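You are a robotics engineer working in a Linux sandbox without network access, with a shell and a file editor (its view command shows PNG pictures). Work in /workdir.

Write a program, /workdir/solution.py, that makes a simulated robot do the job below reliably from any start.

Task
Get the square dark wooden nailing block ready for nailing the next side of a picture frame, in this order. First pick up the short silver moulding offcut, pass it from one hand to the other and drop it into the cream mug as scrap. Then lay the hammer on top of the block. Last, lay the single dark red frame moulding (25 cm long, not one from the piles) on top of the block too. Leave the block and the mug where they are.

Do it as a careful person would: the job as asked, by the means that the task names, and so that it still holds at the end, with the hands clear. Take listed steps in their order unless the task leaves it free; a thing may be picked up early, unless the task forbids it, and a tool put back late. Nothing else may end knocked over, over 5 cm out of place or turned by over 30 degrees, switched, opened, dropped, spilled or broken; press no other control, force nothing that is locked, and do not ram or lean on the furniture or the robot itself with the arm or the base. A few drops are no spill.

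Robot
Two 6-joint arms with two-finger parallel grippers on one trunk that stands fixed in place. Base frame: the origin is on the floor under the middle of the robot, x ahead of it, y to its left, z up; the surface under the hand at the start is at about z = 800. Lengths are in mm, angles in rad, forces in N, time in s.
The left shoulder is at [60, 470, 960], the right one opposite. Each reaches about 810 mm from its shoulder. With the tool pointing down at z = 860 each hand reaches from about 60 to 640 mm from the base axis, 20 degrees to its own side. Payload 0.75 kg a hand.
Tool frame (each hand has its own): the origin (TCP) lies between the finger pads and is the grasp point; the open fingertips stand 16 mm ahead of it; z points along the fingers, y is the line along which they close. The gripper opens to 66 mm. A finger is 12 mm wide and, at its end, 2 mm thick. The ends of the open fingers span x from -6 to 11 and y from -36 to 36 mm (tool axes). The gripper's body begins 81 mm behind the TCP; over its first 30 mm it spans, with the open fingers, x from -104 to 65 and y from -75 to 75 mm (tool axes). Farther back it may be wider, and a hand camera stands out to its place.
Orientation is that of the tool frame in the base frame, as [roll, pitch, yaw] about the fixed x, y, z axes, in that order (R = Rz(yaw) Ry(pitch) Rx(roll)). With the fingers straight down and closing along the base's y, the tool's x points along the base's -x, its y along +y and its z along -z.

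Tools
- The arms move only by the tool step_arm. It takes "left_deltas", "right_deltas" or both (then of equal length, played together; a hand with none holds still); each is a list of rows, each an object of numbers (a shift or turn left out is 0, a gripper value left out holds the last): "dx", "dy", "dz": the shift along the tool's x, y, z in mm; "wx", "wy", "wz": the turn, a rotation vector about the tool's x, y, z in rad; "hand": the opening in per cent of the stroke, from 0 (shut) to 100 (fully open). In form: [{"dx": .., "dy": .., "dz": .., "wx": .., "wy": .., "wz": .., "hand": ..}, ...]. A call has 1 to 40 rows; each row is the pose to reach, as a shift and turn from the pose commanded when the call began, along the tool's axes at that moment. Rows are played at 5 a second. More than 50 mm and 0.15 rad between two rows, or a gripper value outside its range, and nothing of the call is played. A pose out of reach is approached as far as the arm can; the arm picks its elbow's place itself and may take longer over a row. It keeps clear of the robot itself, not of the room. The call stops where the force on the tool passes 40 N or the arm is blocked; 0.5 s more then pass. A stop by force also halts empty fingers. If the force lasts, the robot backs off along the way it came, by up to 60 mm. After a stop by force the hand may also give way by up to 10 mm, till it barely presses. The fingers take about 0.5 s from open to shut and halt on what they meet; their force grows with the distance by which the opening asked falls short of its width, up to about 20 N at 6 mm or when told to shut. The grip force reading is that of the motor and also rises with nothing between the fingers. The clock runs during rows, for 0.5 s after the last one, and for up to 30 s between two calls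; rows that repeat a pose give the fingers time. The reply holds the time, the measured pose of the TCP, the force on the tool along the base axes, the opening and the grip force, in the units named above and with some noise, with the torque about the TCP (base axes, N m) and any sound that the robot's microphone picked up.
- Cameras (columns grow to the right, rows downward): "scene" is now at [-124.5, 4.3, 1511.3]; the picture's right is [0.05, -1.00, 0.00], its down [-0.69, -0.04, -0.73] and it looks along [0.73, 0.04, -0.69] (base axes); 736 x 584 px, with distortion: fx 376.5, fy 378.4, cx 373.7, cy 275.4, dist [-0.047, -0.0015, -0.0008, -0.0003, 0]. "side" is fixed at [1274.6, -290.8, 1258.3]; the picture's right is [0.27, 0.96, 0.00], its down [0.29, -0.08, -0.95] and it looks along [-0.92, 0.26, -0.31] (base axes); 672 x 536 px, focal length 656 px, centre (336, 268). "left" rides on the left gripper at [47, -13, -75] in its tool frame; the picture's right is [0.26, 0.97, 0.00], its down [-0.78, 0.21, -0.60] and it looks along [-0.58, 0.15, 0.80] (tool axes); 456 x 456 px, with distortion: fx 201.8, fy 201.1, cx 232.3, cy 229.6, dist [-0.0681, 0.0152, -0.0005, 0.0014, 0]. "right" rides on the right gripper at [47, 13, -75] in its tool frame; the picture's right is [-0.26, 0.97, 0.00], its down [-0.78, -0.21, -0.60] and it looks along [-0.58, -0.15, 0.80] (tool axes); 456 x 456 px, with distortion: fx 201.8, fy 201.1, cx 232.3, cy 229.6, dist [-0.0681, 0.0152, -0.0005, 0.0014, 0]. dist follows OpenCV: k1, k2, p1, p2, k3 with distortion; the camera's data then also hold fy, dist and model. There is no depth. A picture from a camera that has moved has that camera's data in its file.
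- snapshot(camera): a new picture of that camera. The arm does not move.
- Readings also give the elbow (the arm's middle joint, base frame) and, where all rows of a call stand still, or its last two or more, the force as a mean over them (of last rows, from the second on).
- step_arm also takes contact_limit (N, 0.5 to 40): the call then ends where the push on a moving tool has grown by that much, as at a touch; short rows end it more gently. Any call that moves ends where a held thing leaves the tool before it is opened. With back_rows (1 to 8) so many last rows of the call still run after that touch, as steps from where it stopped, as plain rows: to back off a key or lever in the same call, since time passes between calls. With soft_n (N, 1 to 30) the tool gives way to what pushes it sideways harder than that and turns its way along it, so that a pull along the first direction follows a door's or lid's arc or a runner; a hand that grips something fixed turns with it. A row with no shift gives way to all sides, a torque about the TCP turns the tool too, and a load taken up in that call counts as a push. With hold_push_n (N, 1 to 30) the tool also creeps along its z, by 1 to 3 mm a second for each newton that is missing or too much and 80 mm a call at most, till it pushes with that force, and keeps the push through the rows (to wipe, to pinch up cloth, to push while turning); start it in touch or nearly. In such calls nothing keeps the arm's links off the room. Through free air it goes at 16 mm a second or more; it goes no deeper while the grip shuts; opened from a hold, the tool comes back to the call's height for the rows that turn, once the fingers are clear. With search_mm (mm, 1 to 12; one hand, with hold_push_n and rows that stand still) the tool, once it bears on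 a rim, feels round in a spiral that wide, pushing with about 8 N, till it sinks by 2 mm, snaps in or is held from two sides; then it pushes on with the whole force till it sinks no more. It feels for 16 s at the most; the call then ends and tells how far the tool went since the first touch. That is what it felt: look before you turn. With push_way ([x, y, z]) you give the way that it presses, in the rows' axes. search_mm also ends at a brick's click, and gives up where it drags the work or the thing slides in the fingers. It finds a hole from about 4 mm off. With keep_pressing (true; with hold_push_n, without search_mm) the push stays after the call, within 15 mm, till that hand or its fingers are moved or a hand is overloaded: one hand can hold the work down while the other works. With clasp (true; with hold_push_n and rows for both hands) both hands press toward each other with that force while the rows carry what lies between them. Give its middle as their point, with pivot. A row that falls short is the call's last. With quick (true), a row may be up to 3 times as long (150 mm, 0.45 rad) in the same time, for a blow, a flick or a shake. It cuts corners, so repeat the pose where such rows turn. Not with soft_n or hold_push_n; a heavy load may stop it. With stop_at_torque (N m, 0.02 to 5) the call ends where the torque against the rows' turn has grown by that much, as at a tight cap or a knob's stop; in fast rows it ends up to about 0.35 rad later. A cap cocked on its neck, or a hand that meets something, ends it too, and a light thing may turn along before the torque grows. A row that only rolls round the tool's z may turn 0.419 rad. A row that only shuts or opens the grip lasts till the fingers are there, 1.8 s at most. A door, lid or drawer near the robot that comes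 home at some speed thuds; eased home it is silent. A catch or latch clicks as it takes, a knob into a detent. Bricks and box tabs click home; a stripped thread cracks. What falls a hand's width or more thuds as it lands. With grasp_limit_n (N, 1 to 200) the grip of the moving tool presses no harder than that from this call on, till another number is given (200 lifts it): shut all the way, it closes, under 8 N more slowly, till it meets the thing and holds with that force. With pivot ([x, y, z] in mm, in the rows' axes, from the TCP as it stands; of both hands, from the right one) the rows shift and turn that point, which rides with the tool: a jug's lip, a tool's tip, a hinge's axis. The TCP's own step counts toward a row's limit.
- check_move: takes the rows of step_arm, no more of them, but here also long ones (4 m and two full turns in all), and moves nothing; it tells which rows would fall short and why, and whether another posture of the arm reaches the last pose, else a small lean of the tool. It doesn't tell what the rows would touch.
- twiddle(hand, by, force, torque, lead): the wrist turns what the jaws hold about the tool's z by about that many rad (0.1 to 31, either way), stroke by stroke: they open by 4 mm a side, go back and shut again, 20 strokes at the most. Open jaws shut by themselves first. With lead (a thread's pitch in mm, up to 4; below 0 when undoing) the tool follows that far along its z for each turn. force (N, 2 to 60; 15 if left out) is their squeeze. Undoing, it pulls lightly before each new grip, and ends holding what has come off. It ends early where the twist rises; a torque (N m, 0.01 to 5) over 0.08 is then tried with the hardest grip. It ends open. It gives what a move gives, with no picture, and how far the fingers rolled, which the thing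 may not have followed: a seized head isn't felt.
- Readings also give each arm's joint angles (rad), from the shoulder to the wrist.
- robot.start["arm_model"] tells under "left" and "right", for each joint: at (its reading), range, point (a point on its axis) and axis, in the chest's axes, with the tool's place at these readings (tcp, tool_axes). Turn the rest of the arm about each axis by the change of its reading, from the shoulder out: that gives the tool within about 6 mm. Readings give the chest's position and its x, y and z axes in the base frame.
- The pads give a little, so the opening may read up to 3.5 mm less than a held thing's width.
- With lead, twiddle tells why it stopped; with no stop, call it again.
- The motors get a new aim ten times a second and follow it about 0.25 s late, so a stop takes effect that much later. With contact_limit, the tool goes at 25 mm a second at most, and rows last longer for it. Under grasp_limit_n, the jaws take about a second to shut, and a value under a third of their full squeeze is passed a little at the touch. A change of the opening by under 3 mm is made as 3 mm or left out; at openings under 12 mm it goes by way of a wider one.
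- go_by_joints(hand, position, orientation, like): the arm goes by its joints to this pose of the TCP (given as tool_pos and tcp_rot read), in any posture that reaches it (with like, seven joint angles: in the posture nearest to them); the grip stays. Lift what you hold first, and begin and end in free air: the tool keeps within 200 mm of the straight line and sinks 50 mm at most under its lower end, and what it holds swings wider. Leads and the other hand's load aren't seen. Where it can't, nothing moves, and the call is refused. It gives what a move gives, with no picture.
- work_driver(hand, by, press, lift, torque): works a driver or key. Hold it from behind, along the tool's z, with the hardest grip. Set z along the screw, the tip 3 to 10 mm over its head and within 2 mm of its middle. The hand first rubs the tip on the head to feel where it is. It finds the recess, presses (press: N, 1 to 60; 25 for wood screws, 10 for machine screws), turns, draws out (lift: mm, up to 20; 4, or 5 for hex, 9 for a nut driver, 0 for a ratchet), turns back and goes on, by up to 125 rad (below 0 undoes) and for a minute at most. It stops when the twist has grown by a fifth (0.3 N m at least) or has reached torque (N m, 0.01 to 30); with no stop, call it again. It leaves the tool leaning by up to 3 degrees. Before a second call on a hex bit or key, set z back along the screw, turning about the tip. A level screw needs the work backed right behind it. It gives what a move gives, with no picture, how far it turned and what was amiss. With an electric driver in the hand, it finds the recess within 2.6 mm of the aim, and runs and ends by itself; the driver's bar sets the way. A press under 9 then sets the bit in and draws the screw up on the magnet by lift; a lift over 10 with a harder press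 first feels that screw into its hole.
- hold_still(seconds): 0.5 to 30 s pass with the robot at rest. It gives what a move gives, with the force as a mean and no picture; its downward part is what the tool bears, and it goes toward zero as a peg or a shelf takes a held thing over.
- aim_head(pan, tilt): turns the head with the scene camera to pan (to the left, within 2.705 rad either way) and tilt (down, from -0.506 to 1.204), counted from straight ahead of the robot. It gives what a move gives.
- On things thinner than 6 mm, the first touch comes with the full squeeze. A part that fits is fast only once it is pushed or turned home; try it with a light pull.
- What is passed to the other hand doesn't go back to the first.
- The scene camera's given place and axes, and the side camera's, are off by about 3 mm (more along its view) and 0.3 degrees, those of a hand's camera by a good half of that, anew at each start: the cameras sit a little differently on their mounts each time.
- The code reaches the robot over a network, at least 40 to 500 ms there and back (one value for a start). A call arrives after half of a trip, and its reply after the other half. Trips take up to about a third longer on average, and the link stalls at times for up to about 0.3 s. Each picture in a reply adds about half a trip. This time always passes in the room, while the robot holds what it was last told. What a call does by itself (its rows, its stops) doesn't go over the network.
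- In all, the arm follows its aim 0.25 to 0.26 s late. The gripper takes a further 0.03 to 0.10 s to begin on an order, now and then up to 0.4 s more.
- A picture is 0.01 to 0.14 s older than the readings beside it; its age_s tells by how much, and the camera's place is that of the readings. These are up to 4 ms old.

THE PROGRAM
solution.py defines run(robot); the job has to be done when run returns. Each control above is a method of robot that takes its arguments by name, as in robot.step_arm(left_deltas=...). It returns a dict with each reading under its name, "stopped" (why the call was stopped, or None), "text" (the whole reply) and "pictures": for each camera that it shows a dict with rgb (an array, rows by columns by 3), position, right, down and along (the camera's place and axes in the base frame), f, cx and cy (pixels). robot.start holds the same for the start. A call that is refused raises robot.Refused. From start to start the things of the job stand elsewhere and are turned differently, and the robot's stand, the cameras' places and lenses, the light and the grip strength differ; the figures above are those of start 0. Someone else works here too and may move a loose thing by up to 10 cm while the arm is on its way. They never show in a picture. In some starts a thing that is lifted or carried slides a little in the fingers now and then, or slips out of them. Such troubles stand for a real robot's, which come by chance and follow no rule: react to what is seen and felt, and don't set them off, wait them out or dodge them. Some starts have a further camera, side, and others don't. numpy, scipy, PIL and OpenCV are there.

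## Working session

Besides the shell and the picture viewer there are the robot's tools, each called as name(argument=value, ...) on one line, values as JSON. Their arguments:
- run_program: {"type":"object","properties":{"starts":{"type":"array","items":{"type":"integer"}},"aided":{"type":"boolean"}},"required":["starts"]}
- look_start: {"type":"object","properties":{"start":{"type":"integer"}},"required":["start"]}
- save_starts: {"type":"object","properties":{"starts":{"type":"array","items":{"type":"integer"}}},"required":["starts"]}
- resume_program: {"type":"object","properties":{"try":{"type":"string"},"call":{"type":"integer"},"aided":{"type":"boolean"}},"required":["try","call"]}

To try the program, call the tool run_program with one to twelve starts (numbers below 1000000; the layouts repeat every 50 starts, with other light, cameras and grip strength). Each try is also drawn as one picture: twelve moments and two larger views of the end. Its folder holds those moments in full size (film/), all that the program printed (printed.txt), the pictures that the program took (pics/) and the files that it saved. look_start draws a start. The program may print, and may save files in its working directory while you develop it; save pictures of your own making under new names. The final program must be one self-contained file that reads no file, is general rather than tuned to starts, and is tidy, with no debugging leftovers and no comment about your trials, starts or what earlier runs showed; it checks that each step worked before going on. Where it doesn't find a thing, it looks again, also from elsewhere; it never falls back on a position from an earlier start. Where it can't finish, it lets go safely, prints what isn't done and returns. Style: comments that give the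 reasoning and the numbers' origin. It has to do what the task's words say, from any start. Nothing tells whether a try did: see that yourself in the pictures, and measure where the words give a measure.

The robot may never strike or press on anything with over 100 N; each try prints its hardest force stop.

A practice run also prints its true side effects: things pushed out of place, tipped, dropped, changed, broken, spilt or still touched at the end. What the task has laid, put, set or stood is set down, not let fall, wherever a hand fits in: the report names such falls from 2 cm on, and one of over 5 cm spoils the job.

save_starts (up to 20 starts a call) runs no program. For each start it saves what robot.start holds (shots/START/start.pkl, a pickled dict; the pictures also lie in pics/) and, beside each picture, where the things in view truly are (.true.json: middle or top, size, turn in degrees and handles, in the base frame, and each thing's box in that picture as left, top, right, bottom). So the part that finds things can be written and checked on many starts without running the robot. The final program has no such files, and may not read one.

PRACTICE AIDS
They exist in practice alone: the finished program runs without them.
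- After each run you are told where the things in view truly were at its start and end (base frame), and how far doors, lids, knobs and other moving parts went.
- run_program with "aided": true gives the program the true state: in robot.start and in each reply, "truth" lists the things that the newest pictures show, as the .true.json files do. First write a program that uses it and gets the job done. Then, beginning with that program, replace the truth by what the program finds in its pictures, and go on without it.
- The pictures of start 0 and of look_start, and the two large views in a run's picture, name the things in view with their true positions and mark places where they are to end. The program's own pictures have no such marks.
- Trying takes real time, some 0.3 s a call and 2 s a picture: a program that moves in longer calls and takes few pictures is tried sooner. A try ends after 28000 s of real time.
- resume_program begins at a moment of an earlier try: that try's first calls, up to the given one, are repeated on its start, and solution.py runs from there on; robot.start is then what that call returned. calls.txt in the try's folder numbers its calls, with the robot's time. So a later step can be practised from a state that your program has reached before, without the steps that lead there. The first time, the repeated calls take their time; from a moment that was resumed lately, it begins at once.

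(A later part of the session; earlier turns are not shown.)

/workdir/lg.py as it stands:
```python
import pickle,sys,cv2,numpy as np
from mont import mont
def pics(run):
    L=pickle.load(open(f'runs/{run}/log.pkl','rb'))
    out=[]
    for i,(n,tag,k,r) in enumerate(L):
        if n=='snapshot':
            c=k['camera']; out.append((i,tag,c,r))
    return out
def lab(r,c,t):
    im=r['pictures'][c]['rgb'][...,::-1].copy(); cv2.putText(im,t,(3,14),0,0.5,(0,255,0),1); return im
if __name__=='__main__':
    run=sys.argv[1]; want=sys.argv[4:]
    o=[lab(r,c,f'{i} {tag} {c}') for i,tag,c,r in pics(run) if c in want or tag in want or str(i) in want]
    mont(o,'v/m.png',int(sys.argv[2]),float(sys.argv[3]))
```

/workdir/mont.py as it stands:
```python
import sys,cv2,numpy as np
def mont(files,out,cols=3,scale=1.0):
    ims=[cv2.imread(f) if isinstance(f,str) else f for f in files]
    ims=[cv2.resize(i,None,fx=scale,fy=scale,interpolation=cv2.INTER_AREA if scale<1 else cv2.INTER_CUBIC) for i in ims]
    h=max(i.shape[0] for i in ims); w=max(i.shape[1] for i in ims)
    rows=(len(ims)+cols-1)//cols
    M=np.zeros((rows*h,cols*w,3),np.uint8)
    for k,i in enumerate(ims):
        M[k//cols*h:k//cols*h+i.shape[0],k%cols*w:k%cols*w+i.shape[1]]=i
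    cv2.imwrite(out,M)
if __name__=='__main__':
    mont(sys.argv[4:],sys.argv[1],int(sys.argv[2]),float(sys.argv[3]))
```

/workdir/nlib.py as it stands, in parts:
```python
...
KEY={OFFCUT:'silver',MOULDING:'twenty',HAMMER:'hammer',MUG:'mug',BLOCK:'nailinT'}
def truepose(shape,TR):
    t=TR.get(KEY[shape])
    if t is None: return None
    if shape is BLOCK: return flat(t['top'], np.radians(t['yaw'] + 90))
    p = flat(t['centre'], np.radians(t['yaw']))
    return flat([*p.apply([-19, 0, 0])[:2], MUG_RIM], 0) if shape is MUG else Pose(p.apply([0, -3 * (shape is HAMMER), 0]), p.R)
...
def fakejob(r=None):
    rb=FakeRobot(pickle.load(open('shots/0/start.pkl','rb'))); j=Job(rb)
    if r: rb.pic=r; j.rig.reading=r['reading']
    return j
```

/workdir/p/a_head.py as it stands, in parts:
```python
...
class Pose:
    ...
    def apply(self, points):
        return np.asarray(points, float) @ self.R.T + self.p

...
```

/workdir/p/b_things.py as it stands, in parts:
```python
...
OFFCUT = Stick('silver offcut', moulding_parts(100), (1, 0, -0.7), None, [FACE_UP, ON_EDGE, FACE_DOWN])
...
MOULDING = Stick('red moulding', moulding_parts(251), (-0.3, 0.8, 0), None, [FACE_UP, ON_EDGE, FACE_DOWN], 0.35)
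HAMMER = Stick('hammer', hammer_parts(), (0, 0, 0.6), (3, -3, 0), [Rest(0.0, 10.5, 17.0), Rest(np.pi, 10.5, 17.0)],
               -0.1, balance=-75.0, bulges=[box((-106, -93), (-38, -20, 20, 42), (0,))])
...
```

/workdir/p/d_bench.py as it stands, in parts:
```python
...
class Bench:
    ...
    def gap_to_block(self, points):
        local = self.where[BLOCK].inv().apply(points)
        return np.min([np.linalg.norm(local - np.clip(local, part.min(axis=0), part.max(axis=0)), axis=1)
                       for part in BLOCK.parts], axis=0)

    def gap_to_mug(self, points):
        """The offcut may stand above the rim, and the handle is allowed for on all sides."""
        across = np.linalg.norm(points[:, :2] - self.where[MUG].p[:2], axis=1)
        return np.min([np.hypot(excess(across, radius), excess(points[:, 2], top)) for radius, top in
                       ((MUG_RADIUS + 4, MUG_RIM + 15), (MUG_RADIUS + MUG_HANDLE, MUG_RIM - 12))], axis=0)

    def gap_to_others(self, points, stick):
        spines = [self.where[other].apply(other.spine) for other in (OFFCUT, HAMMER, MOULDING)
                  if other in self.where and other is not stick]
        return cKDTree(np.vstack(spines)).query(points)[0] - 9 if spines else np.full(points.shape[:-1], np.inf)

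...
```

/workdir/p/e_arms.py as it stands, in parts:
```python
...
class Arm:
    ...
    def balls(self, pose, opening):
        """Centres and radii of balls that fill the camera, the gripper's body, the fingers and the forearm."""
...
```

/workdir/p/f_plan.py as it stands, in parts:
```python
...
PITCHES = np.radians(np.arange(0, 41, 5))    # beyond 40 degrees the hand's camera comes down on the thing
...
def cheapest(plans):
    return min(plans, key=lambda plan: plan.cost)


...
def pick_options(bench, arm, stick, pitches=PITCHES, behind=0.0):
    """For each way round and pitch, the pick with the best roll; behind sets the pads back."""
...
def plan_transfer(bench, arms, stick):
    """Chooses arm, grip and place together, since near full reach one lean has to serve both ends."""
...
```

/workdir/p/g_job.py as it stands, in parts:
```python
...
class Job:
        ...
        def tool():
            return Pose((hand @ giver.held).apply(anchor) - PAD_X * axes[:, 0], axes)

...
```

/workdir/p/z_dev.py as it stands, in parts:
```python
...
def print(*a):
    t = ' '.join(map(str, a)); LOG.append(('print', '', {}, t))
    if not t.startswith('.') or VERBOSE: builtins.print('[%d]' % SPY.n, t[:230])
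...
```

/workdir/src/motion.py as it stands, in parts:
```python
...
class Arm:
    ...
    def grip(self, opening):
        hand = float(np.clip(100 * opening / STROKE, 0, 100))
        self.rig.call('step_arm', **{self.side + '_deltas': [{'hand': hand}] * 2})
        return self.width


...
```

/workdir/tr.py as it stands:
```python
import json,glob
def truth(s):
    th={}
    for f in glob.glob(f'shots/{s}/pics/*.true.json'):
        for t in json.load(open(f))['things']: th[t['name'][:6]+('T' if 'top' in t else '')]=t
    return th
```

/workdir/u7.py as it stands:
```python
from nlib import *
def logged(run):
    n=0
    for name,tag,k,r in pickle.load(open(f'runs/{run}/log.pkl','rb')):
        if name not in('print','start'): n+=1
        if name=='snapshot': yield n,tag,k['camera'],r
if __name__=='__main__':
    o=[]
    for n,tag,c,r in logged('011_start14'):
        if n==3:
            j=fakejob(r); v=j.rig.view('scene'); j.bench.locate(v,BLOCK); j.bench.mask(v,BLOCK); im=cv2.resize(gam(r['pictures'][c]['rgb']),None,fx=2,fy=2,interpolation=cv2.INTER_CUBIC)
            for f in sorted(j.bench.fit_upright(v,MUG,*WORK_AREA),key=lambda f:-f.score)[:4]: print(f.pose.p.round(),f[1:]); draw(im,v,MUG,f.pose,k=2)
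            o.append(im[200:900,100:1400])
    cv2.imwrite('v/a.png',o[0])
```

```bash
cd /workdir && cat p/z_dev.py p/zz_faults.py bf.sh build.py ed.py pr.py sh.py u34.py; ls; ls runs
```

```text
# ---------------------------------------------------------------- dev only
import pickle, time, sys, builtins
LOG = []; TR = {}
KEY = {'silver offcut': 'silver', 'red moulding': 'twenty', 'hammer': 'hammer', 'mug': 'mug', 'block': 'nailinT'}
def print(*a):
    t = ' '.join(map(str, a)); LOG.append(('print', '', {}, t))
    if not t.startswith('.') or VERBOSE: builtins.print('[%d]' % SPY.n, t[:230])
VERBOSE = False
class Spy:
    def __init__(s, robot):
        s._r = robot; s.start = robot.start; s.Refused = robot.Refused; s.n = 0; s.last = robot.start
        LOG.append(('start', '', {}, robot.start))
    def __getattr__(s, name):
        f = getattr(s._r, name)
        def g(**k):
            r = f(**k); s.n += 1
            fr = sys._getframe(1); st = []
            while fr and len(st) < 8: st.append(fr.f_code.co_name); fr = fr.f_back
            tag = next((n for n in st if n not in ('view', 'call', 'move', 'settle', 'fingers', 'release', 'g', 'w', 'sink', 'play')), '')
            LOG.append((name, tag, k, r))
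            if name == 'snapshot':
                r['reading'] = s.last
                for t in r.get('truth', []): TR[t['name'][:6] + ('T' if 'top' in t else '')] = t
            else: s.last = r
            if r['stopped'] and 'as much as was asked' not in r['text'] or 'out of reach' in r['text'] or 'thud' in r['text']:
                print('!!', tag, [l[:110] for l in r['text'].split('\n') if not l.startswith(('left_', 'right_', 'chest', 'head', 't:', 'left joints', 'right joints'))])
            return r
        return g
def truepose(shape):
    t = TR.get(KEY[shape.name])
    if t is None: return None
    if shape is BLOCK: return flat(t['top'], np.radians(t['yaw'] + 90))
    p = flat(t['centre'], np.radians(t['yaw']))
    return flat([*p.apply([-19, 0, 0])[:2], MUG_RIM], 0) if shape is MUG else Pose(p.apply([0, -3 * (shape is HAMMER), 0]), p.R)
def err(shape, pose):
    t = truepose(shape)
    if t is None or pose is None: return str(pose)
    a = getattr(shape, 'balance', np.zeros(3))
    d = t.inv().apply(pose.apply(a)) - a
    return '%s(%.0f %.0f %.0f y%.0f r%.0f|t%s)' % (shape.name[:3], *d, np.degrees(wrap(pose.yaw - t.yaw)), np.degrees(np.arctan2(pose.R[2, 1], pose.R[2, 2])), TR[KEY[shape.name]].get('tilt'))
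LASTFIT = []
_best = best_of
def best_of(fits):
    f = _best(fits); LASTFIT.append('q%.2f/%.1f' % (f.quality, f.seen)); return f
def hook(cls, name, after):
    f = getattr(cls, name)
    def w(*a, **k):
        del LASTFIT[:]
        try: r = f(*a, **k)
        except Setback: print('.' + name, 'setback', LASTFIT[-2:]); raise
        after(r, *a, **k); return r
    setattr(cls, name, w)
def inhand(tag, job, arm):
    if TR and arm.load:
        job.rig.view(arm.side); print('.' + tag, err(arm.load, arm.pose @ arm.held), 'w', arm.width)
hook(Job, 'survey', lambda r, j: print('.survey', *[err(s, j.bench.where[s]) for s in (BLOCK, MUG, *j.found)], *LASTFIT, 'mug', j.scrapped))
hook(Job, 'look_at_stick', lambda r, j, arm, s, p: print('.look', err(s, r), *LASTFIT))
hook(Job, 'look_at_offer', lambda r, j, g, t, p, sp: (print('.offer', r and np.round(t.pose.R.T @ (r.p - g.pose.p)), *LASTFIT), sp == 36 and inhand('offered', j, g)))
hook(Job, 'look_at_mug', lambda r, j, arm: print('.mug', r, err(MUG, j.bench.where[MUG]), err(OFFCUT, arm.pose @ arm.held), *LASTFIT))
hook(Job, 'pick', lambda r, j, arm, s, g: inhand('lifted %s w%d p%.0f r%.0f' % (arm.side, g.way, *np.degrees(g[2:])), j, arm))
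hook(Job, 'pull_closer', lambda r, j, a, s: print('pulled', s.name))
hook(Arm, 'sink', lambda r, a, g, *k: print('.sink', r, 'left %.0f' % (a.pose.p[2] - g.p[2]), 'xy', (a.pose.p - g.p)[:2].round(), 'Fz', a.rig.reading[a.side + '_wrist_force'][2]))
hook(Job, 'carry', lambda r, j, arm, g: inhand('carried', j, arm))
hook(Job, 'look_at_load', lambda r, j, a: print('.load', a.held.apply([50 * np.sign(a.held.R[2, 0]), 0, 0]).round(), *LASTFIT))
_run = run
def run(robot):
    global SPY
    SPY = Spy(robot); t0 = time.process_time()
    try: _run(SPY)
    finally:
        print('t', SPY.last['t'], 'cpu %.0f' % (time.process_time() - t0)); pickle.dump(LOG, open('log.pkl', 'wb'))

# ---------------------------------------------------------------- dev only: staged mishaps
FAULTS = set('FAULTSET'.split())
def once(name):
    if name in FAULTS:
        FAULTS.discard(name); print('FAULT', name); return True
def fumble(arm):
    arm.rig.robot.step_arm(**{arm.side + '_deltas': [{'hand': 100}] * 5 + [{'hand': 0}] * 4})
_drop = Job.drop_into_mug
def drop(j, arm):
    if once('setdown'): raise Setback('staged')
    if once('offcut'): fumble(arm)
    _drop(j, arm)
Job.drop_into_mug = drop
_mug = Job.look_at_mug
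def mug(j, arm):
    if once('overmug'): fumble(arm)
    if once('rim'):
        arm.move(arm.pose.shifted((-30, 25, 0))); fumble(arm)
    return _mug(j, arm)
Job.look_at_mug = mug
_carry = Job.carry
def carry(j, arm, goal):
    k = arm.load.name[:3]
    if arm.load is not OFFCUT and once('edge_' + k):
        path = arm.path(arm.pose, goal, 60)
        stop = next(p for p in path if j.bench.depth_on_block((p @ arm.held).apply(arm.load.balance)) > -22)
        _carry(j, arm, stop); fumble(arm)
    _carry(j, arm, goal)
    if arm.load is not OFFCUT and once('block_' + k): fumble(arm)
Job.carry = carry
_locate = Bench.locate
def locate(b, view, shape, *a):
    if once('miss_' + shape.name[:3]) or once('miss2_' + shape.name[:3]) or once('miss3_' + shape.name[:3]): return False
    return _locate(b, view, shape, *a)
Bench.locate = locate
_reach = Job.plan_within_reach
def reach(j, stick, planner):
    if once('pull_' + stick.name[:3]):
        j.pull_closer(planner().arm, stick); j.survey(); j.found = None
    return _reach(j, stick, planner)
Job.plan_within_reach = reach
_done = Job.is_done
def done(j, stick):
    if stick is OFFCUT and 'skip' in FAULTS: j.survey() if j.found is None else 0; return True
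    if stick is not OFFCUT and 'only' in FAULTS: return True
    return _done(j, stick)
Job.is_done = done
python build.py z_dev zz_faults && sed -i "s/FAULTSET/$*/" solution.py
import sys,glob
parts=sorted(glob.glob('p/[a-g]_*.py'))+['p/%s.py'%a for a in sys.argv[1:]]
open('solution.py','w').write(''.join(open(f).read() for f in parts))
compile(open('solution.py').read(),'solution.py','exec')
def sub(f,a,b):
    s=open(f).read(); assert s.count(a)==1,(f,a[:60],s.count(a)); open(f,'w').write(s.replace(a,b))
def between(f,a,b,new):
    s=open(f).read(); i=s.index(a); j=s.index(b,i); open(f,'w').write(s[:i]+new+s[j:])
import pickle,sys,re
# pr.py RUN [from [to]]
run=sys.argv[1]; a=int(sys.argv[2]) if len(sys.argv)>2 else 0; b=int(sys.argv[3]) if len(sys.argv)>3 else 9999
n=0; print('==',run)
for name,tag,k,r in pickle.load(open(f'runs/{run}/log.pkl','rb')):
    if name=='print':
        if r.startswith('.survey') and n>5: r=re.sub(r'(blo|mug)\([^)]*\) ','',r)
        if a<=n<=b: print(n,r[:170])
    elif name!='start': n+=1
# sh.py RUN cols scale n1 n2 .. : pictures by call number (scene cropped round the block)
import pickle,sys,cv2,numpy as np
from mont import mont
L=pickle.load(open(f'runs/{sys.argv[1]}/log.pkl','rb')); n=0; o=[]
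for name,tag,k,r in L:
    if name not in('print','start'): n+=1
    if name=='snapshot' and (str(n) in sys.argv[4:] or tag in sys.argv[4:]):
        c=k['camera']; im=r['pictures'][c]['rgb'][...,::-1]
        if c=='scene': im=cv2.resize(im[170:410,170:570],None,fx=1.5,fy=1.5,interpolation=cv2.INTER_CUBIC)
        im=np.ascontiguousarray((255*(im/255.)**0.7).astype(np.uint8)); cv2.putText(im,f'{n} {tag} {c}',(3,14),0,0.5,(0,255,0),1); o.append(im)
mont(o,'v/m.png',int(sys.argv[2]),float(sys.argv[3]))
# close looks at sticks that touch the block, started from the truth
from u28 import *
import nlib
Q=[]; _b=nlib.best_of
def bo(f):
    f=_b(f); Q.append(f); return f
nlib.best_of=bo
o=[]
for run in sys.argv[1:]:
  TR={}
  for n,tag,c,r in logged(run):
    TR.update(T(r))
    if tag!='look_at_stick': continue
    p=np.array(r['reading'][c+'_tool_pos']); S=min((HAMMER,MOULDING),key=lambda s:np.linalg.norm((truepose(s,TR).apply(s.balance)-p)[:2]))
    t=truepose(S,TR)
    if t.p[2]<817 or np.linalg.norm((t.apply(S.balance)-p)[:2])>80: continue
    j=fakejob(r); j.bench.where[BLOCK]=truepose(BLOCK,TR); arm=j.rig.arms[c=='right']
    pose=j.bench.come_to_rest(S,t.p,t.yaw,S.rests[0])
    for _ in range(3): pose=j.bench.come_to_rest(S,t.p+(t.p-pose.p)*(1,1,0),t.yaw,S.rests[0])
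    try: j.look_at_stick(arm,S,pose); ok=''
    except Setback: ok='LOST'
    f=Q[-1]; e=pose.inv().apply(f.pose.apply(S.balance))-S.balance
    print(run,n,S.name,'z',pose.p[2].round(),t.p[2],e.round(),'q%.2f/%.1f'%(f.quality,f.seen),ok)
    im=gam(r['pictures'][c]['rgb']); v=j.rig.view(c); draw(im,v,S,pose,(255,0,0)); draw(im,v,S,f.pose); cv2.putText(im,str(n),(3,14),0,0.5,(0,255,0),1); o.append(im[:300])
mont(o,'v/m.png',4,1)
bf.sh
build.py
calls.py
crop.py
data.py
ed.py
fr.py
geo.py
gf.py
lg.py
mont.py
nlib.py
old
p
pics
pr.py
runs
sh.py
shots
solution.py
src
start0
t1.py
t10.py
t11.py
t12.py
t13.py
t14.py
t15.py
t2.py
t3.py
t4.py
t5.py
t6.py
t7.py
t8.py
t9.py
tab.py
tplan.py
tr.py
u1.py
u10.py
u11.py
u12.py
u13.py
u14.py
u15.py
u16.py
u17.py
u18.py
u19.py
u2.py
u20.py
u21.py
u22.py
u23.py
u24.py
u25.py
u26.py
u27.py
u28.py
u29.py
u3.py
u30.py
u31.py
u32.py
u33.py
u34.py
u4.py
u5.py
u6.py
u7.py
u8.py
u9.py
v
vlib.py
003_start0
004_start1
005_start14
005_start3
006_start10
006_start11
006_start17
006_start2
006_start4
006_start5
006_start6
006_start7
006_start8
006_start9
007_start0
007_start5
008_start0
008_start11
008_start15
008_start17
008_start3
008_start37
008_start4
008_start8
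009_start15
009_start17
009_start3
009_start8
010_start1
010_start15
010_start17
010_start2
010_start3
010_start5
011_start10
011_start12
011_start13
011_start14
011_start16
011_start6
011_start7
011_start9
014_start13
014_start14
014_start18
014_start19
014_start20
014_start9
015_start21
015_start22
015_start23
015_start24
015_start25
015_start26
015_start27
015_start28
016_start21
016_start25
016_start29
016_start30
016_start31
016_start32
016_start33
017_start25
017_start34
017_start35
017_start36
017_start38
017_start39
017_start54
017_start58
017_start87
018_start51
018_start64
018_start70
018_start75
019_start52
019_start60
019_start66
019_start77
```

```bash
cd /workdir && python pr.py 019_start52 | cut -c1-200; cat u28.py nlib.py | head -80
```

```text
== 019_start52
3 .survey blo(-1 4 -0 y1 r0|tNone) mug(3 5 -0 y0 r0|t0) sil(-3 1 0 y1 r0|t0) ham(0 5 0 y0 r0|t0) red(-1 3 0 y0 r0|t0) q0.96/1.0 q1.00/1.0 q1.00/1.0 q0.97/1.0 q0.99/1.0 mug 
5 .look ham(-10 3 0 y-2 r0|t0) q0.82/0.7
7 .look ham(0 -1 0 y-2 r0|t0) q0.87/1.0
10 .look ham(1 -5 -0 y-2 r0|t0) q0.82/0.8
10 .pick setback ['q0.82/0.8']
10 Setback: the hammer has been moved.
14 .survey sil(-3 1 0 y1 r0|t0) ham(-1 5 -0 y0 r0|t0) red(-0 3 0 y0 r0|t0) q0.96/1.0 q1.00/1.0 q1.00/1.0 q0.94/1.0 q0.99/1.0 mug False
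16 .look ham(-3 2 -0 y-2 r0|t0) q0.91/0.9
18 .look ham(0 -1 -0 y-2 r0|t0) q0.85/1.0
20 .look ham(2 -2 -0 y-2 r0|t0) q0.85/1.0
23 .sink True left 20 xy [1. 0.] Fz 6.8
27 .lifted right w1 p25 r0 ham(2 -1 -2 y-3 r0|t3) w 17.2
27 FAULT edge_ham
29 .carried ham(1 -1 -1 y-3 r-1|t2) w 17.2
31 .carry setback []
31 Setback: the hammer slipped in the right hand.
36 .survey sil(-3 1 0 y1 r0|t0) ham(3 4 -0 y0 r21|t34) red(-0 3 0 y0 r0|t0) q0.77/1.0 q1.00/1.0 q1.00/1.0 q0.92/0.6 q0.99/1.0 mug False
38 .look ham(14 21 -0 y-1 r21|t34) q0.45/1.0
40 .look ham(-1 13 -0 y-4 r21|t34) q0.43/1.0
44 .look ham(10 11 -0 y-4 r21|t34) q0.62/1.0
50 .sink True left 12 xy [3. 1.] Fz 8.7
52 .sink True left 15 xy [1. 2.] Fz 8.4
56 .lifted right w1 p15 r16 ham(8 -1 -0 y-2 r21|t58) w 15.7
58 .carried ham(8 0 -4 y-2 r21|t58) w 15.7
64 .sink True left 46 xy [3. 2.] Fz 1.2
71 .survey sil(-3 1 0 y1 r0|t0) ham(2 9 -0 y5 r-0|t0) red(-0 3 0 y0 r0|t0) q0.96/1.0 q1.00/1.0 q1.00/1.0 q0.72/0.7 q0.99/1.0 mug False
73 .look red(-2 2 0 y-3 r0|t0) q0.97/0.9
75 .look red(-3 1 0 y-3 r0|t0) q1.00/0.8
77 .look red(-0 0 0 y-3 r0|t0) q0.97/0.7
79 .look red(-1 -0 0 y-3 r0|t0) q0.96/0.7
81 .sink True left 20 xy [1. 1.] Fz 5.0
85 .lifted left w1 p0 r0 red(-1 2 -0 y-3 r0|t1) w 28.8
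85 FAULT edge_red
87 .carried red(-1 3 0 y-3 r-0|t3) w 28.8
89 .carry setback []
89 Setback: the red moulding slipped in the left hand.
94 .survey sil(-3 1 0 y1 r0|t0) ham(2 8 -0 y6 r0|t0) red(2 3 0 y-0 r0|t0) q0.89/1.0 q1.00/1.0 q1.00/0.6 q0.73/0.7 q0.99/1.0 mug False
96 .look red(-3 5 0 y-3 r0|t0) q0.97/0.9
98 .look red(6 3 0 y-3 r0|t0) q0.95/0.8
100 .look red(19 2 0 y-3 r0|t0) q0.94/0.8
103 !! come_down ['stops so far: 1, the hardest at 46 N', 'stopped in row 2 (left hand): the force on the tool passed its limit at 46 N (the readings are from after the ']
103 .pick setback ['q0.94/0.8']
103 Setback: stopped in row 2 (left hand): the force on the tool passed its limit at 46 N (the readings are from after the stop); the commanded pose is now the measured one.
107 .survey sil(-3 1 0 y1 r0|t0) ham(1 5 -0 y5 r0|t0) red(2 4 0 y-0 r0|t0) q0.89/1.0 q1.00/1.0 q1.00/0.6 q0.74/0.7 q0.99/1.0 mug False
109 .look red(-6 6 0 y-2 r0|t0) q0.91/0.7
111 .look red(-4 5 0 y-3 r0|t0) q0.89/0.7
113 .look red(17 3 0 y-3 r0|t0) q0.98/0.7
116 !! come_down ['stops so far: 2, the hardest at 53 N', 'stopped in row 2 (left hand): the force on the tool passed its limit at 53 N (the readings are from after the ']
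116 .pick setback ['q0.98/0.7']
116 Setback: stopped in row 2 (left hand): the force on the tool passed its limit at 53 N (the readings are from after the stop); the commanded pose is now the measured one.
120 .survey sil(-3 1 0 y1 r0|t0) ham(1 6 -0 y4 r0|t0) red(1 6 6 y0 r90|t0) q0.89/1.0 q1.00/1.0 q0.87/1.0 q0.72/0.7 q0.99/1.0 mug False
122 .look red(16 -4 6 y-9 r90|t0) q0.63/0.7
124 .look red(-5 -12 6 y-2 r90|t0) q0.88/0.6
126 .look red(27 1 6 y-2 r90|t0) q0.88/0.7
126 .pick setback ['q0.88/0.7']
126 Setback: the red moulding has been moved.
130 .survey sil(-3 1 0 y1 r0|t0) ham(1 6 -0 y5 r0|t0) red(1 6 6 y0 r90|t0) q0.88/1.0 q1.00/1.0 q0.86/0.9 q0.72/0.7 q0.99/1.0 mug False
132 .look red(-4 -8 6 y-1 r90|t0) q0.73/0.5
134 .look red(44 3 6 y-1 r90|t0) q0.86/0.7
134 .pick setback ['q0.86/0.7']
134 Setback: the red moulding has been moved.
138 .survey sil(-3 1 0 y1 r0|t0) ham(1 6 -0 y4 r0|t0) red(-4 6 6 y0 r90|t0) q0.89/1.0 q1.00/1.0 q0.86/0.9 q0.73/0.7 q0.99/1.0 mug False
140 .look red(20 -1 6 y-3 r90|t0) q0.89/1.0
142 .look red(-25 1 6 y-3 r90|t0) q0.94/0.7
147 .look red(-9 -1 6 y-3 r90|t0) q0.94/0.7
150 !! come_down ['stops so far: 3, the hardest at 53 N', 'stopped in row 2 (left hand): the force on the tool passed its limit at 44 N (the readings are from after the ']
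150 .pick setback ['q0.94/0.7']
150 Setback: stopped in row 2 (left hand): the force on the tool passed its limit at 44 N (the readings are from after the stop); the commanded pose is now the measured one.
154 .survey sil(-3 1 0 y1 r0|t0) ham(1 6 -0 y5 r0|t0) red(1 6 6 y0 r90|t0) q0.89/1.0 q1.00/1.0 q0.86/1.0 q0.70/0.7 q0.99/1.0 mug False
156 .look red(-24 3 6 y-3 r90|t0) q0.97/0.7
158 .look red(-19 7 6 y-5 r90|t0) q0.84/0.7
161 .look red(27 1 0 y-3 r0|t0) q0.91/0.8
164 !! come_down ['stops so far: 4, the hardest at 53 N', 'stopped in row 2 (left hand): the force on the tool passed its limit at 40 N (the readings are from after the ']
164 .pick setback ['q0.91/0.8']
164 Setback: stopped in row 2 (left hand): the force on the tool passed its limit at 40 N (the readings are from after the stop); the commanded pose is now the measured one.
168 .survey sil(-3 1 0 y1 r0|t0) ham(2 5 -0 y4 r0|t0) red(-4 6 6 y0 r90|t0) q0.89/1.0 q1.00/1.0 q0.86/1.0 q0.75/0.7 q0.99/1.0 mug False
170 .look red(16 -6 6 y-2 r90|t0) q0.86/0.4
172 .look red(18 6 6 y-1 r90|t0) q0.90/0.5
174 .look red(44 6 0 y-1 r0|t0) q0.93/0.6
179 .look red(40 7 0 y-2 r0|t0) q0.93/0.6
183 .sink True left 40 xy [ 3. -2.] Fz 8.2
187 .sink True left 21 xy [ 1. -0.] Fz 2.4
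191 .lifted left w1 p40 r-8 red(5 4 -1 y-3 r0|t2) w 29.9
193 .carried red(5 4 -0 y-3 r-1|t3) w 29.9
200 .sink True left 20 xy [ 2. -1.] Fz 6.0
206 .survey sil(-3 1 0 y1 r0|t0) ham(1 5 0 y5 r0|t0) red(43 5 6 y-0 r90|t0) q0.94/1.0 q1.00/1.0 q0.89/0.8 q0.80/0.8 q0.99/1.0 mug False
207 Done.
207 t 378.8 cpu 74
# difference pictures of the block's top
from nlib import *
from u7 import logged
import os
def surveys(pat):
    for d in sorted(glob.glob('runs/'+pat)):
        if not os.path.exists(d+'/log.pkl'): continue
        try: S=[(n,r) for n,tag,c,r in logged(d[5:]) if tag=='survey']
        except Exception as e: continue
        if S: yield d[5:],S
if __name__=='__main__':
  o=[]
  for run,S in surveys(sys.argv[1]):
    j=fakejob(S[0][1]); v0=j.rig.view('scene'); j.bench.locate(v0,BLOCK); b0=j.bench.where[BLOCK]
    for n,r in S[1:]:
        t=truepose(HAMMER,T(r))
        if t is None or t.p[2]<835: continue
        j.rig.robot.pic=r; j.rig.reading=r['reading']; v=j.rig.view('scene'); j.bench.locate(v,BLOCK); b=j.bench.where[BLOCK]
        g=np.stack(np.meshgrid(np.arange(140,-130,-1.5),np.arange(115,-115,-1.5),[0],indexing='ij'),-1)[:,:,0].astype(float)
        A=sample(v0.log,v0.project(b0.apply(g))); B=sample(v.log,v.project(b.apply(g)))
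        D=B-A
        im=np.hstack([gam(np.clip(np.exp(B)-10,0,255)),np.clip(128+300*D[...,::-1],0,255).astype(np.uint8)])
        im=np.ascontiguousarray(im); cv2.putText(im,f'{run} {n}',(3,12),0,0.4,(0,255,0),1); o.append(im); break
  mont(o,'v/m.png',5,1.0)
import glob,pickle,time,sys
for f in sorted(glob.glob('p/[a-g]_*.py')): exec(compile(open(f).read(),f,'exec'))
from mont import mont
from lg import pics
def runs(pat):
    for d in sorted(glob.glob('runs/'+pat)):
        yield d[5:],pics(d[5:])
def T(r): return {t['name'][:6]+('T' if 'top' in t else ''):t for t in r.get('truth',[])}
KEY={OFFCUT:'silver',MOULDING:'twenty',HAMMER:'hammer',MUG:'mug',BLOCK:'nailinT'}
def truepose(shape,TR):
    t=TR.get(KEY[shape])
    if t is None: return None
    if shape is BLOCK: return flat(t['top'], np.radians(t['yaw'] + 90))
    p = flat(t['centre'], np.radians(t['yaw']))
    return flat([*p.apply([-19, 0, 0])[:2], MUG_RIM], 0) if shape is MUG else Pose(p.apply([0, -3 * (shape is HAMMER), 0]), p.R)
def gam(im): return np.ascontiguousarray((255*(im[...,::-1]/255.)**0.7).astype(np.uint8))
def draw(im,v,shape,pose,col=(0,255,0),k=1):
    pts,_=v.outline(shape,pose,160)
    for p in v.project(pose.apply(pts)): cv2.circle(im,tuple(int(x) for x in ((p+.5)*k).round()),0 if k<2 else 1,col,-1)
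class FakeRobot:
    class Refused(Exception): pass
    def __init__(s,start): s.start=start
    def snapshot(s,camera): return s.pic
def fakejob(r=None):
    rb=FakeRobot(pickle.load(open('shots/0/start.pkl','rb'))); j=Job(rb)
    if r: rb.pic=r; j.rig.reading=r['reading']
    return j
```

```bash
cd /workdir && cat u6.py u1.py u32.py; python u32.py 019_start52 m 80 210
```

```text
# u6.py RUN n stick : all fits of survey n; where[] of laid things is set as the job would
from nlib import *
import nlib
run,N=sys.argv[1],int(sys.argv[2]); S={'h':HAMMER,'m':MOULDING,'o':OFFCUT}[sys.argv[3]]; V=[]
_f=Bench.fit_stick; n=0
def fs(s,view,stick,*a):
    r=_f(s,view,stick,*a)
    if n==N and stick is S:
        V.append((view,r,view.hidden.copy()))
        for f in sorted(r,key=lambda f:-f.score)[:8]: print(f.pose.p.round(),'y%.0f r%.0f q%.2f seen%.2f score%.2f'%(np.degrees(f.pose.yaw),np.degrees(stick.rest(f.pose).roll),f.quality,f.seen,f.score))
    return r
Bench.fit_stick=fs
L=pickle.load(open(f'runs/{run}/log.pkl','rb')); j=fakejob(); j.withdraw=lambda:None; j.rig.call=lambda *a,**k:None
S_=[]
for name,tag,k,r in L:
    if name not in('print','start'): n+=1
    if name=='snapshot' and tag=='survey' and n<=N: S_.append((n,r))
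for i,(n,r) in enumerate(S_):
    if 0<i<len(S_)-2: continue
    if n==N and len(sys.argv)>4: j.bench.where[S]=j.bench.where[BLOCK]@flat([-30,55,9],0)
    j.rig.robot.pic=r; j.rig.reading=r['reading']; j.survey(); j.passed=True; j.bench.carried|={HAMMER,MOULDING,OFFCUT}; last=r
print('truth',T(last)[KEY[S]])
v,fits,hid=V[-1]; im=cv2.resize(gam(last['pictures']['scene']['rgb']),None,fx=3,fy=3,interpolation=cv2.INTER_CUBIC)
for m,c in ((hid,(255,0,0)),(v.likely>0 if v.likely is not None else v.hidden,(0,255,255))):
    cs,_=cv2.findContours(cv2.resize(m.astype(np.uint8),None,fx=3,fy=3),cv2.RETR_LIST,cv2.CHAIN_APPROX_NONE); cv2.drawContours(im,cs,-1,c,1)
for f,c in zip(sorted(fits,key=lambda f:-f.score)[::3],((0,255,0),(0,0,255),(255,0,255))): draw(im,v,S,f.pose,c,3)
cv2.imwrite('v/m.png',im[500:1300,500:1700])
from nlib import *
from tr import truth
for s in range(40):
    j=fakejob(); t=truth(s); b=j.bench
    for sh in KEY: b.where[sh]=truepose(sh,t)
    t0=time.process_time(); c,_,g=cheapest(pick_options(b,j.rig.arms[0],OFFCUT,PITCHES,13)); line='%2d off %3.0f w%2d p%2.0f r%3.0f'%(s,c,g.way,*np.degrees(g[2:]))
    del b.where[OFFCUT]
    for st in (HAMMER,MOULDING):
        p=plan_transfer(b,j.rig.arms,st); q=b.where[BLOCK].inv()@p.place; arm=p.arm
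        arm.held=p.grip.tool(st,b.where[st]).inv()@b.where[st]; arm.load=st
        def gap(tool):
            centres, radii = arm.balls(tool, 20); spine = (tool @ arm.held).apply(st.spine)
            return min((b.gap_to_mug(centres) - radii).min(), b.gap_to_mug(spine).min() - 9)
        G=[gap(x) for x in arm.path(p.grip.tool(st,b.where[st]).raised(75),p.release.above(st,p.place),20)]
        line+=' | %s %3.0f w%2d p%2.0f r%3.0f/%3.0f at %3.0f %3.0f %4.0f gap %3.0f %3.0f'%(arm.side[0],p.cost,p.grip.way,*np.degrees([p.grip.pitch,p.grip.roll,p.release.roll]),*q.p[:2],np.degrees(q.yaw),G[0],min(G))
        b.where[st]=p.place
    print(line,'%.1fs'%(time.process_time()-t0),flush=True)
# true place of a stick at given snapshots
from u28 import *
run=sys.argv[1]; S={'h':HAMMER,'m':MOULDING,'o':OFFCUT}[sys.argv[2]]
for n,tag,c,r in logged(run):
    if int(sys.argv[3])<=n<=int(sys.argv[4]):
        t=T(r).get(KEY[S]); print(n,tag,c,t and (t['centre'],t['yaw'],t['tilt']))
85 inhand left ([531.0, 278.0, 891.0], -12.0, 1)
87 inhand left ([497.0, 172.0, 909.0], -2.0, 3)
94 survey scene ([497.0, 180.0, 809.0], -1.0, 0)
96 look_at_stick left ([497.0, 180.0, 809.0], -1.0, 0)
98 look_at_stick left ([497.0, 180.0, 809.0], -1.0, 0)
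100 look_at_stick left ([497.0, 180.0, 809.0], -1.0, 0)
107 survey scene ([497.0, 180.0, 809.0], -1.0, 0)
109 look_at_stick left ([497.0, 180.0, 809.0], -1.0, 0)
111 look_at_stick left ([497.0, 180.0, 809.0], -1.0, 0)
113 look_at_stick left ([497.0, 180.0, 809.0], -1.0, 0)
120 survey scene ([497.0, 180.0, 809.0], -1.0, 0)
122 look_at_stick left ([497.0, 180.0, 809.0], -1.0, 0)
124 look_at_stick left ([497.0, 180.0, 809.0], -1.0, 0)
126 look_at_stick left ([497.0, 180.0, 809.0], -1.0, 0)
130 survey scene ([497.0, 180.0, 809.0], -1.0, 0)
132 look_at_stick left ([497.0, 180.0, 809.0], -1.0, 0)
134 look_at_stick left ([497.0, 180.0, 809.0], -1.0, 0)
138 survey scene ([497.0, 180.0, 809.0], -1.0, 0)
140 look_at_stick left ([497.0, 180.0, 809.0], -1.0, 0)
142 look_at_stick left ([497.0, 180.0, 809.0], -1.0, 0)
147 look_at_stick left ([497.0, 180.0, 809.0], -1.0, 0)
154 survey scene ([497.0, 180.0, 809.0], -1.0, 0)
156 look_at_stick left ([497.0, 180.0, 809.0], -1.0, 0)
158 look_at_stick left ([497.0, 180.0, 809.0], -1.0, 0)
161 look_at_stick left ([497.0, 180.0, 809.0], -1.0, 0)
168 survey scene ([497.0, 180.0, 809.0], -1.0, 0)
170 look_at_stick left ([497.0, 180.0, 809.0], -1.0, 0)
172 look_at_stick left ([497.0, 180.0, 809.0], -1.0, 0)
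174 look_at_stick left ([497.0, 180.0, 809.0], -1.0, 0)
179 look_at_stick left ([497.0, 180.0, 809.0], -1.0, 0)
191 inhand left ([501.0, 185.0, 892.0], 1.0, 2)
193 inhand left ([475.0, 118.0, 908.0], 3.0, 3)
194 lay_on_block scene ([475.0, 118.0, 908.0], 3.0, 3)
206 survey scene ([475.0, 118.0, 839.0], 2.0, 0)
```

```bash
cd /workdir && python sh.py 019_start52 3 1 94 120 206
```

```text
(no output)
```

View /workdir/v/m.png

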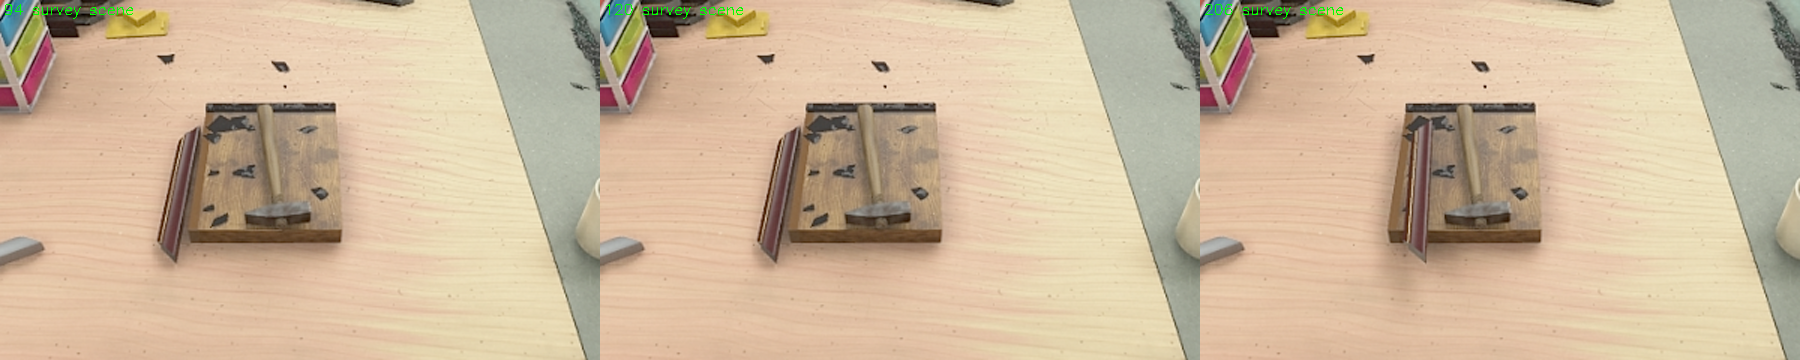

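```bash
cd /workdir && cat > u35.py <<'E'
from nlib import *
from tr import truth
# finger room in the normal layouts
for s in range(40):
    j=fakejob(); t=truth(s); b=j.bench
    for sh in KEY: b.where[sh]=truepose(sh,t)
    line='%2d'%s
    for st in (OFFCUT,HAMMER,MOULDING):
        p=cheapest(pick_options(b,j.rig.arms[0],OFFCUT,PITCHES,13)) if st is OFFCUT else plan_transfer(b,j.rig.arms,st)
        mild=p.grip._replace(roll=np.clip(p.grip.roll,-.2,.2)).tool(st,b.where[st]); c,r=p.arm.balls(mild,st.opening)
        line+=' | gap %4.0f fingers blo %4.0f mug %4.0f oth %4.0f'%(b.gap_to_block(b.where[st].apply(st.spine)).min(),(b.gap_to_block(c)-r).min(),(b.gap_to_mug(c)-r).min(),(b.gap_to_others(c,st)-r).min())
        if st is OFFCUT: del b.where[OFFCUT]
        else: b.where[st]=p.place
    print(line,flush=True)
E
time python u35.py
```

```text
 0 | gap  236 fingers blo  166 mug  584 oth  114 | gap   37 fingers blo   31 mug   93 oth  262 | gap   43 fingers blo   25 mug  438 oth  104
 1 | gap  248 fingers blo  203 mug  486 oth  127 | gap   86 fingers blo   59 mug  103 oth  357 | gap  102 fingers blo  143 mug  510 oth  230
 2 | gap  206 fingers blo  179 mug  646 oth   71 | gap  122 fingers blo   96 mug   57 oth  372 | gap  100 fingers blo   77 mug  520 oth  163
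 3 | gap  243 fingers blo  198 mug  453 oth  121 | gap   76 fingers blo   74 mug   59 oth  373 | gap   82 fingers blo   37 mug  271 oth  115
 4 | gap  102 fingers blo   94 mug  295 oth  117 | gap  141 fingers blo  181 mug   30 oth  454 | gap   80 fingers blo  144 mug  405 oth  248
 5 | gap   82 fingers blo   81 mug  320 oth   49 | gap  141 fingers blo  147 mug   64 oth  401 | gap   73 fingers blo  102 mug  443 oth  202
 6 | gap  141 fingers blo  119 mug  517 oth   22 | gap  184 fingers blo  219 mug   29 oth  499 | gap   88 fingers blo  193 mug  611 oth  267
 7 | gap  172 fingers blo  143 mug  385 oth  151 | gap  103 fingers blo  140 mug   33 oth  390 | gap   56 fingers blo  102 mug  438 oth  164
 8 | gap  210 fingers blo  189 mug  501 oth  104 | gap   50 fingers blo   41 mug  108 oth  221 | gap   25 fingers blo   84 mug  449 oth  173
 9 | gap   87 fingers blo   84 mug  322 oth   90 | gap   95 fingers blo   62 mug  107 oth  335 | gap   87 fingers blo   87 mug  413 oth  155
10 | gap  187 fingers blo  158 mug  511 oth  130 | gap  117 fingers blo  154 mug   63 oth  427 | gap   52 fingers blo  156 mug  539 oth  267
11 | gap  272 fingers blo  195 mug  593 oth  110 | gap   87 fingers blo   90 mug   92 oth  367 | gap  114 fingers blo  154 mug  587 oth  245
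12 | gap  218 fingers blo  168 mug  480 oth  102 | gap  144 fingers blo  179 mug   81 oth  486 | gap  102 fingers blo   90 mug  447 oth  155
13 | gap  177 fingers blo  141 mug  424 oth  146 | gap   33 fingers blo   32 mug   75 oth  289 | gap  109 fingers blo  137 mug  548 oth  241
14 | gap  251 fingers blo  178 mug  434 oth   84 | gap   70 fingers blo  103 mug   55 oth  343 | gap   42 fingers blo  115 mug  394 oth  206
15 | gap  245 fingers blo  180 mug  582 oth   71 | gap   56 fingers blo   96 mug   20 oth  398 | gap   51 fingers blo   98 mug  538 oth  189
16 | gap  204 fingers blo  152 mug  344 oth  125 | gap   94 fingers blo  133 mug   64 oth  509 | gap  171 fingers blo  155 mug  396 oth  237
17 | gap  229 fingers blo  197 mug  659 oth   82 | gap   45 fingers blo   26 mug  106 oth  299 | gap   49 fingers blo   97 mug  582 oth  177
18 | gap  203 fingers blo  171 mug  520 oth   99 | gap  168 fingers blo  204 mug   40 oth  509 | gap   92 fingers blo   88 mug  448 oth  150
19 | gap  195 fingers blo  178 mug  402 oth   57 | gap   95 fingers blo   70 mug   50 oth  339 | gap   89 fingers blo   43 mug  309 oth  126
20 | gap  271 fingers blo  236 mug  591 oth  124 | gap   58 fingers blo   92 mug   92 oth  400 | gap  112 fingers blo   72 mug  421 oth  156
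21 | gap  238 fingers blo  203 mug  460 oth  150 | gap  124 fingers blo   84 mug   18 oth  329 | gap   45 fingers blo    9 mug  241 oth   90
22 | gap  219 fingers blo  185 mug  347 oth  111 | gap  116 fingers blo   78 mug   52 oth  299 | gap   25 fingers blo    6 mug  269 oth  100
23 | gap  179 fingers blo  131 mug  497 oth   87 | gap  100 fingers blo  137 mug   27 oth  415 | gap   82 fingers blo   81 mug  484 oth  140
24 | gap  166 fingers blo  142 mug  576 oth   13 | gap   23 fingers blo   18 mug  122 oth  215 | gap   28 fingers blo  126 mug  521 oth  202
25 | gap  223 fingers blo  191 mug  414 oth   96 | gap  101 fingers blo   86 mug   30 oth  360 | gap  105 fingers blo   67 mug  349 oth  145
26 | gap  130 fingers blo  115 mug  411 oth   86 | gap   81 fingers blo   71 mug  117 oth  253 | gap   28 fingers blo  138 mug  466 oth  199
27 | gap  266 fingers blo  213 mug  513 oth   98 | gap  121 fingers blo   98 mug   24 oth  433 | gap  161 fingers blo  139 mug  483 oth  227
28 | gap  179 fingers blo  146 mug  366 oth   64 | gap  194 fingers blo  138 mug   56 oth  370 | gap   51 fingers blo   37 mug  226 oth  115
29 | gap  241 fingers blo  183 mug  446 oth   68 | gap   71 fingers blo  109 mug  138 oth  413 | gap   93 fingers blo  155 mug  450 oth  246
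30 | gap  260 fingers blo  224 mug  598 oth  110 | gap   46 fingers blo   86 mug   98 oth  234 | gap   24 fingers blo    4 mug  365 oth  143
31 | gap  301 fingers blo  222 mug  435 oth  209 | gap  104 fingers blo   87 mug   51 oth  330 | gap   77 fingers blo  115 mug  417 oth  183
32 | gap  136 fingers blo   98 mug  354 oth   25 | gap  159 fingers blo  199 mug  115 oth  431 | gap   40 fingers blo   14 mug  287 oth   80
33 | gap  140 fingers blo  135 mug  394 oth  143 | gap   30 fingers blo   27 mug   46 oth  349 | gap  101 fingers blo  117 mug  484 oth  208
34 | gap  235 fingers blo  202 mug  526 oth  185 | gap  142 fingers blo  179 mug   54 oth  440 | gap   61 fingers blo  107 mug  467 oth  192
35 | gap  291 fingers blo  225 mug  688 oth   88 | gap   51 fingers blo   90 mug  118 oth  313 | gap   26 fingers blo  104 mug  579 oth  168
36 | gap   79 fingers blo   82 mug  253 oth  105 | gap  172 fingers blo  114 mug   28 oth  402 | gap   93 fingers blo  137 mug  371 oth  223
37 | gap  238 fingers blo  211 mug  518 oth  119 | gap  145 fingers blo   92 mug    9 oth  371 | gap  104 fingers blo   59 mug  349 oth  123
38 | gap  136 fingers blo  121 mug  500 oth  100 | gap  148 fingers blo  115 mug   35 oth  335 | gap   45 fingers blo   60 mug  488 oth  142
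39 | gap  201 fingers blo  151 mug  374 oth   69 | gap   95 fingers blo   90 mug   37 oth  407 | gap  144 fingers blo   92 mug  336 oth  169
real	1m16.547s
user	1m12.025s
sys	0m4.648s
```

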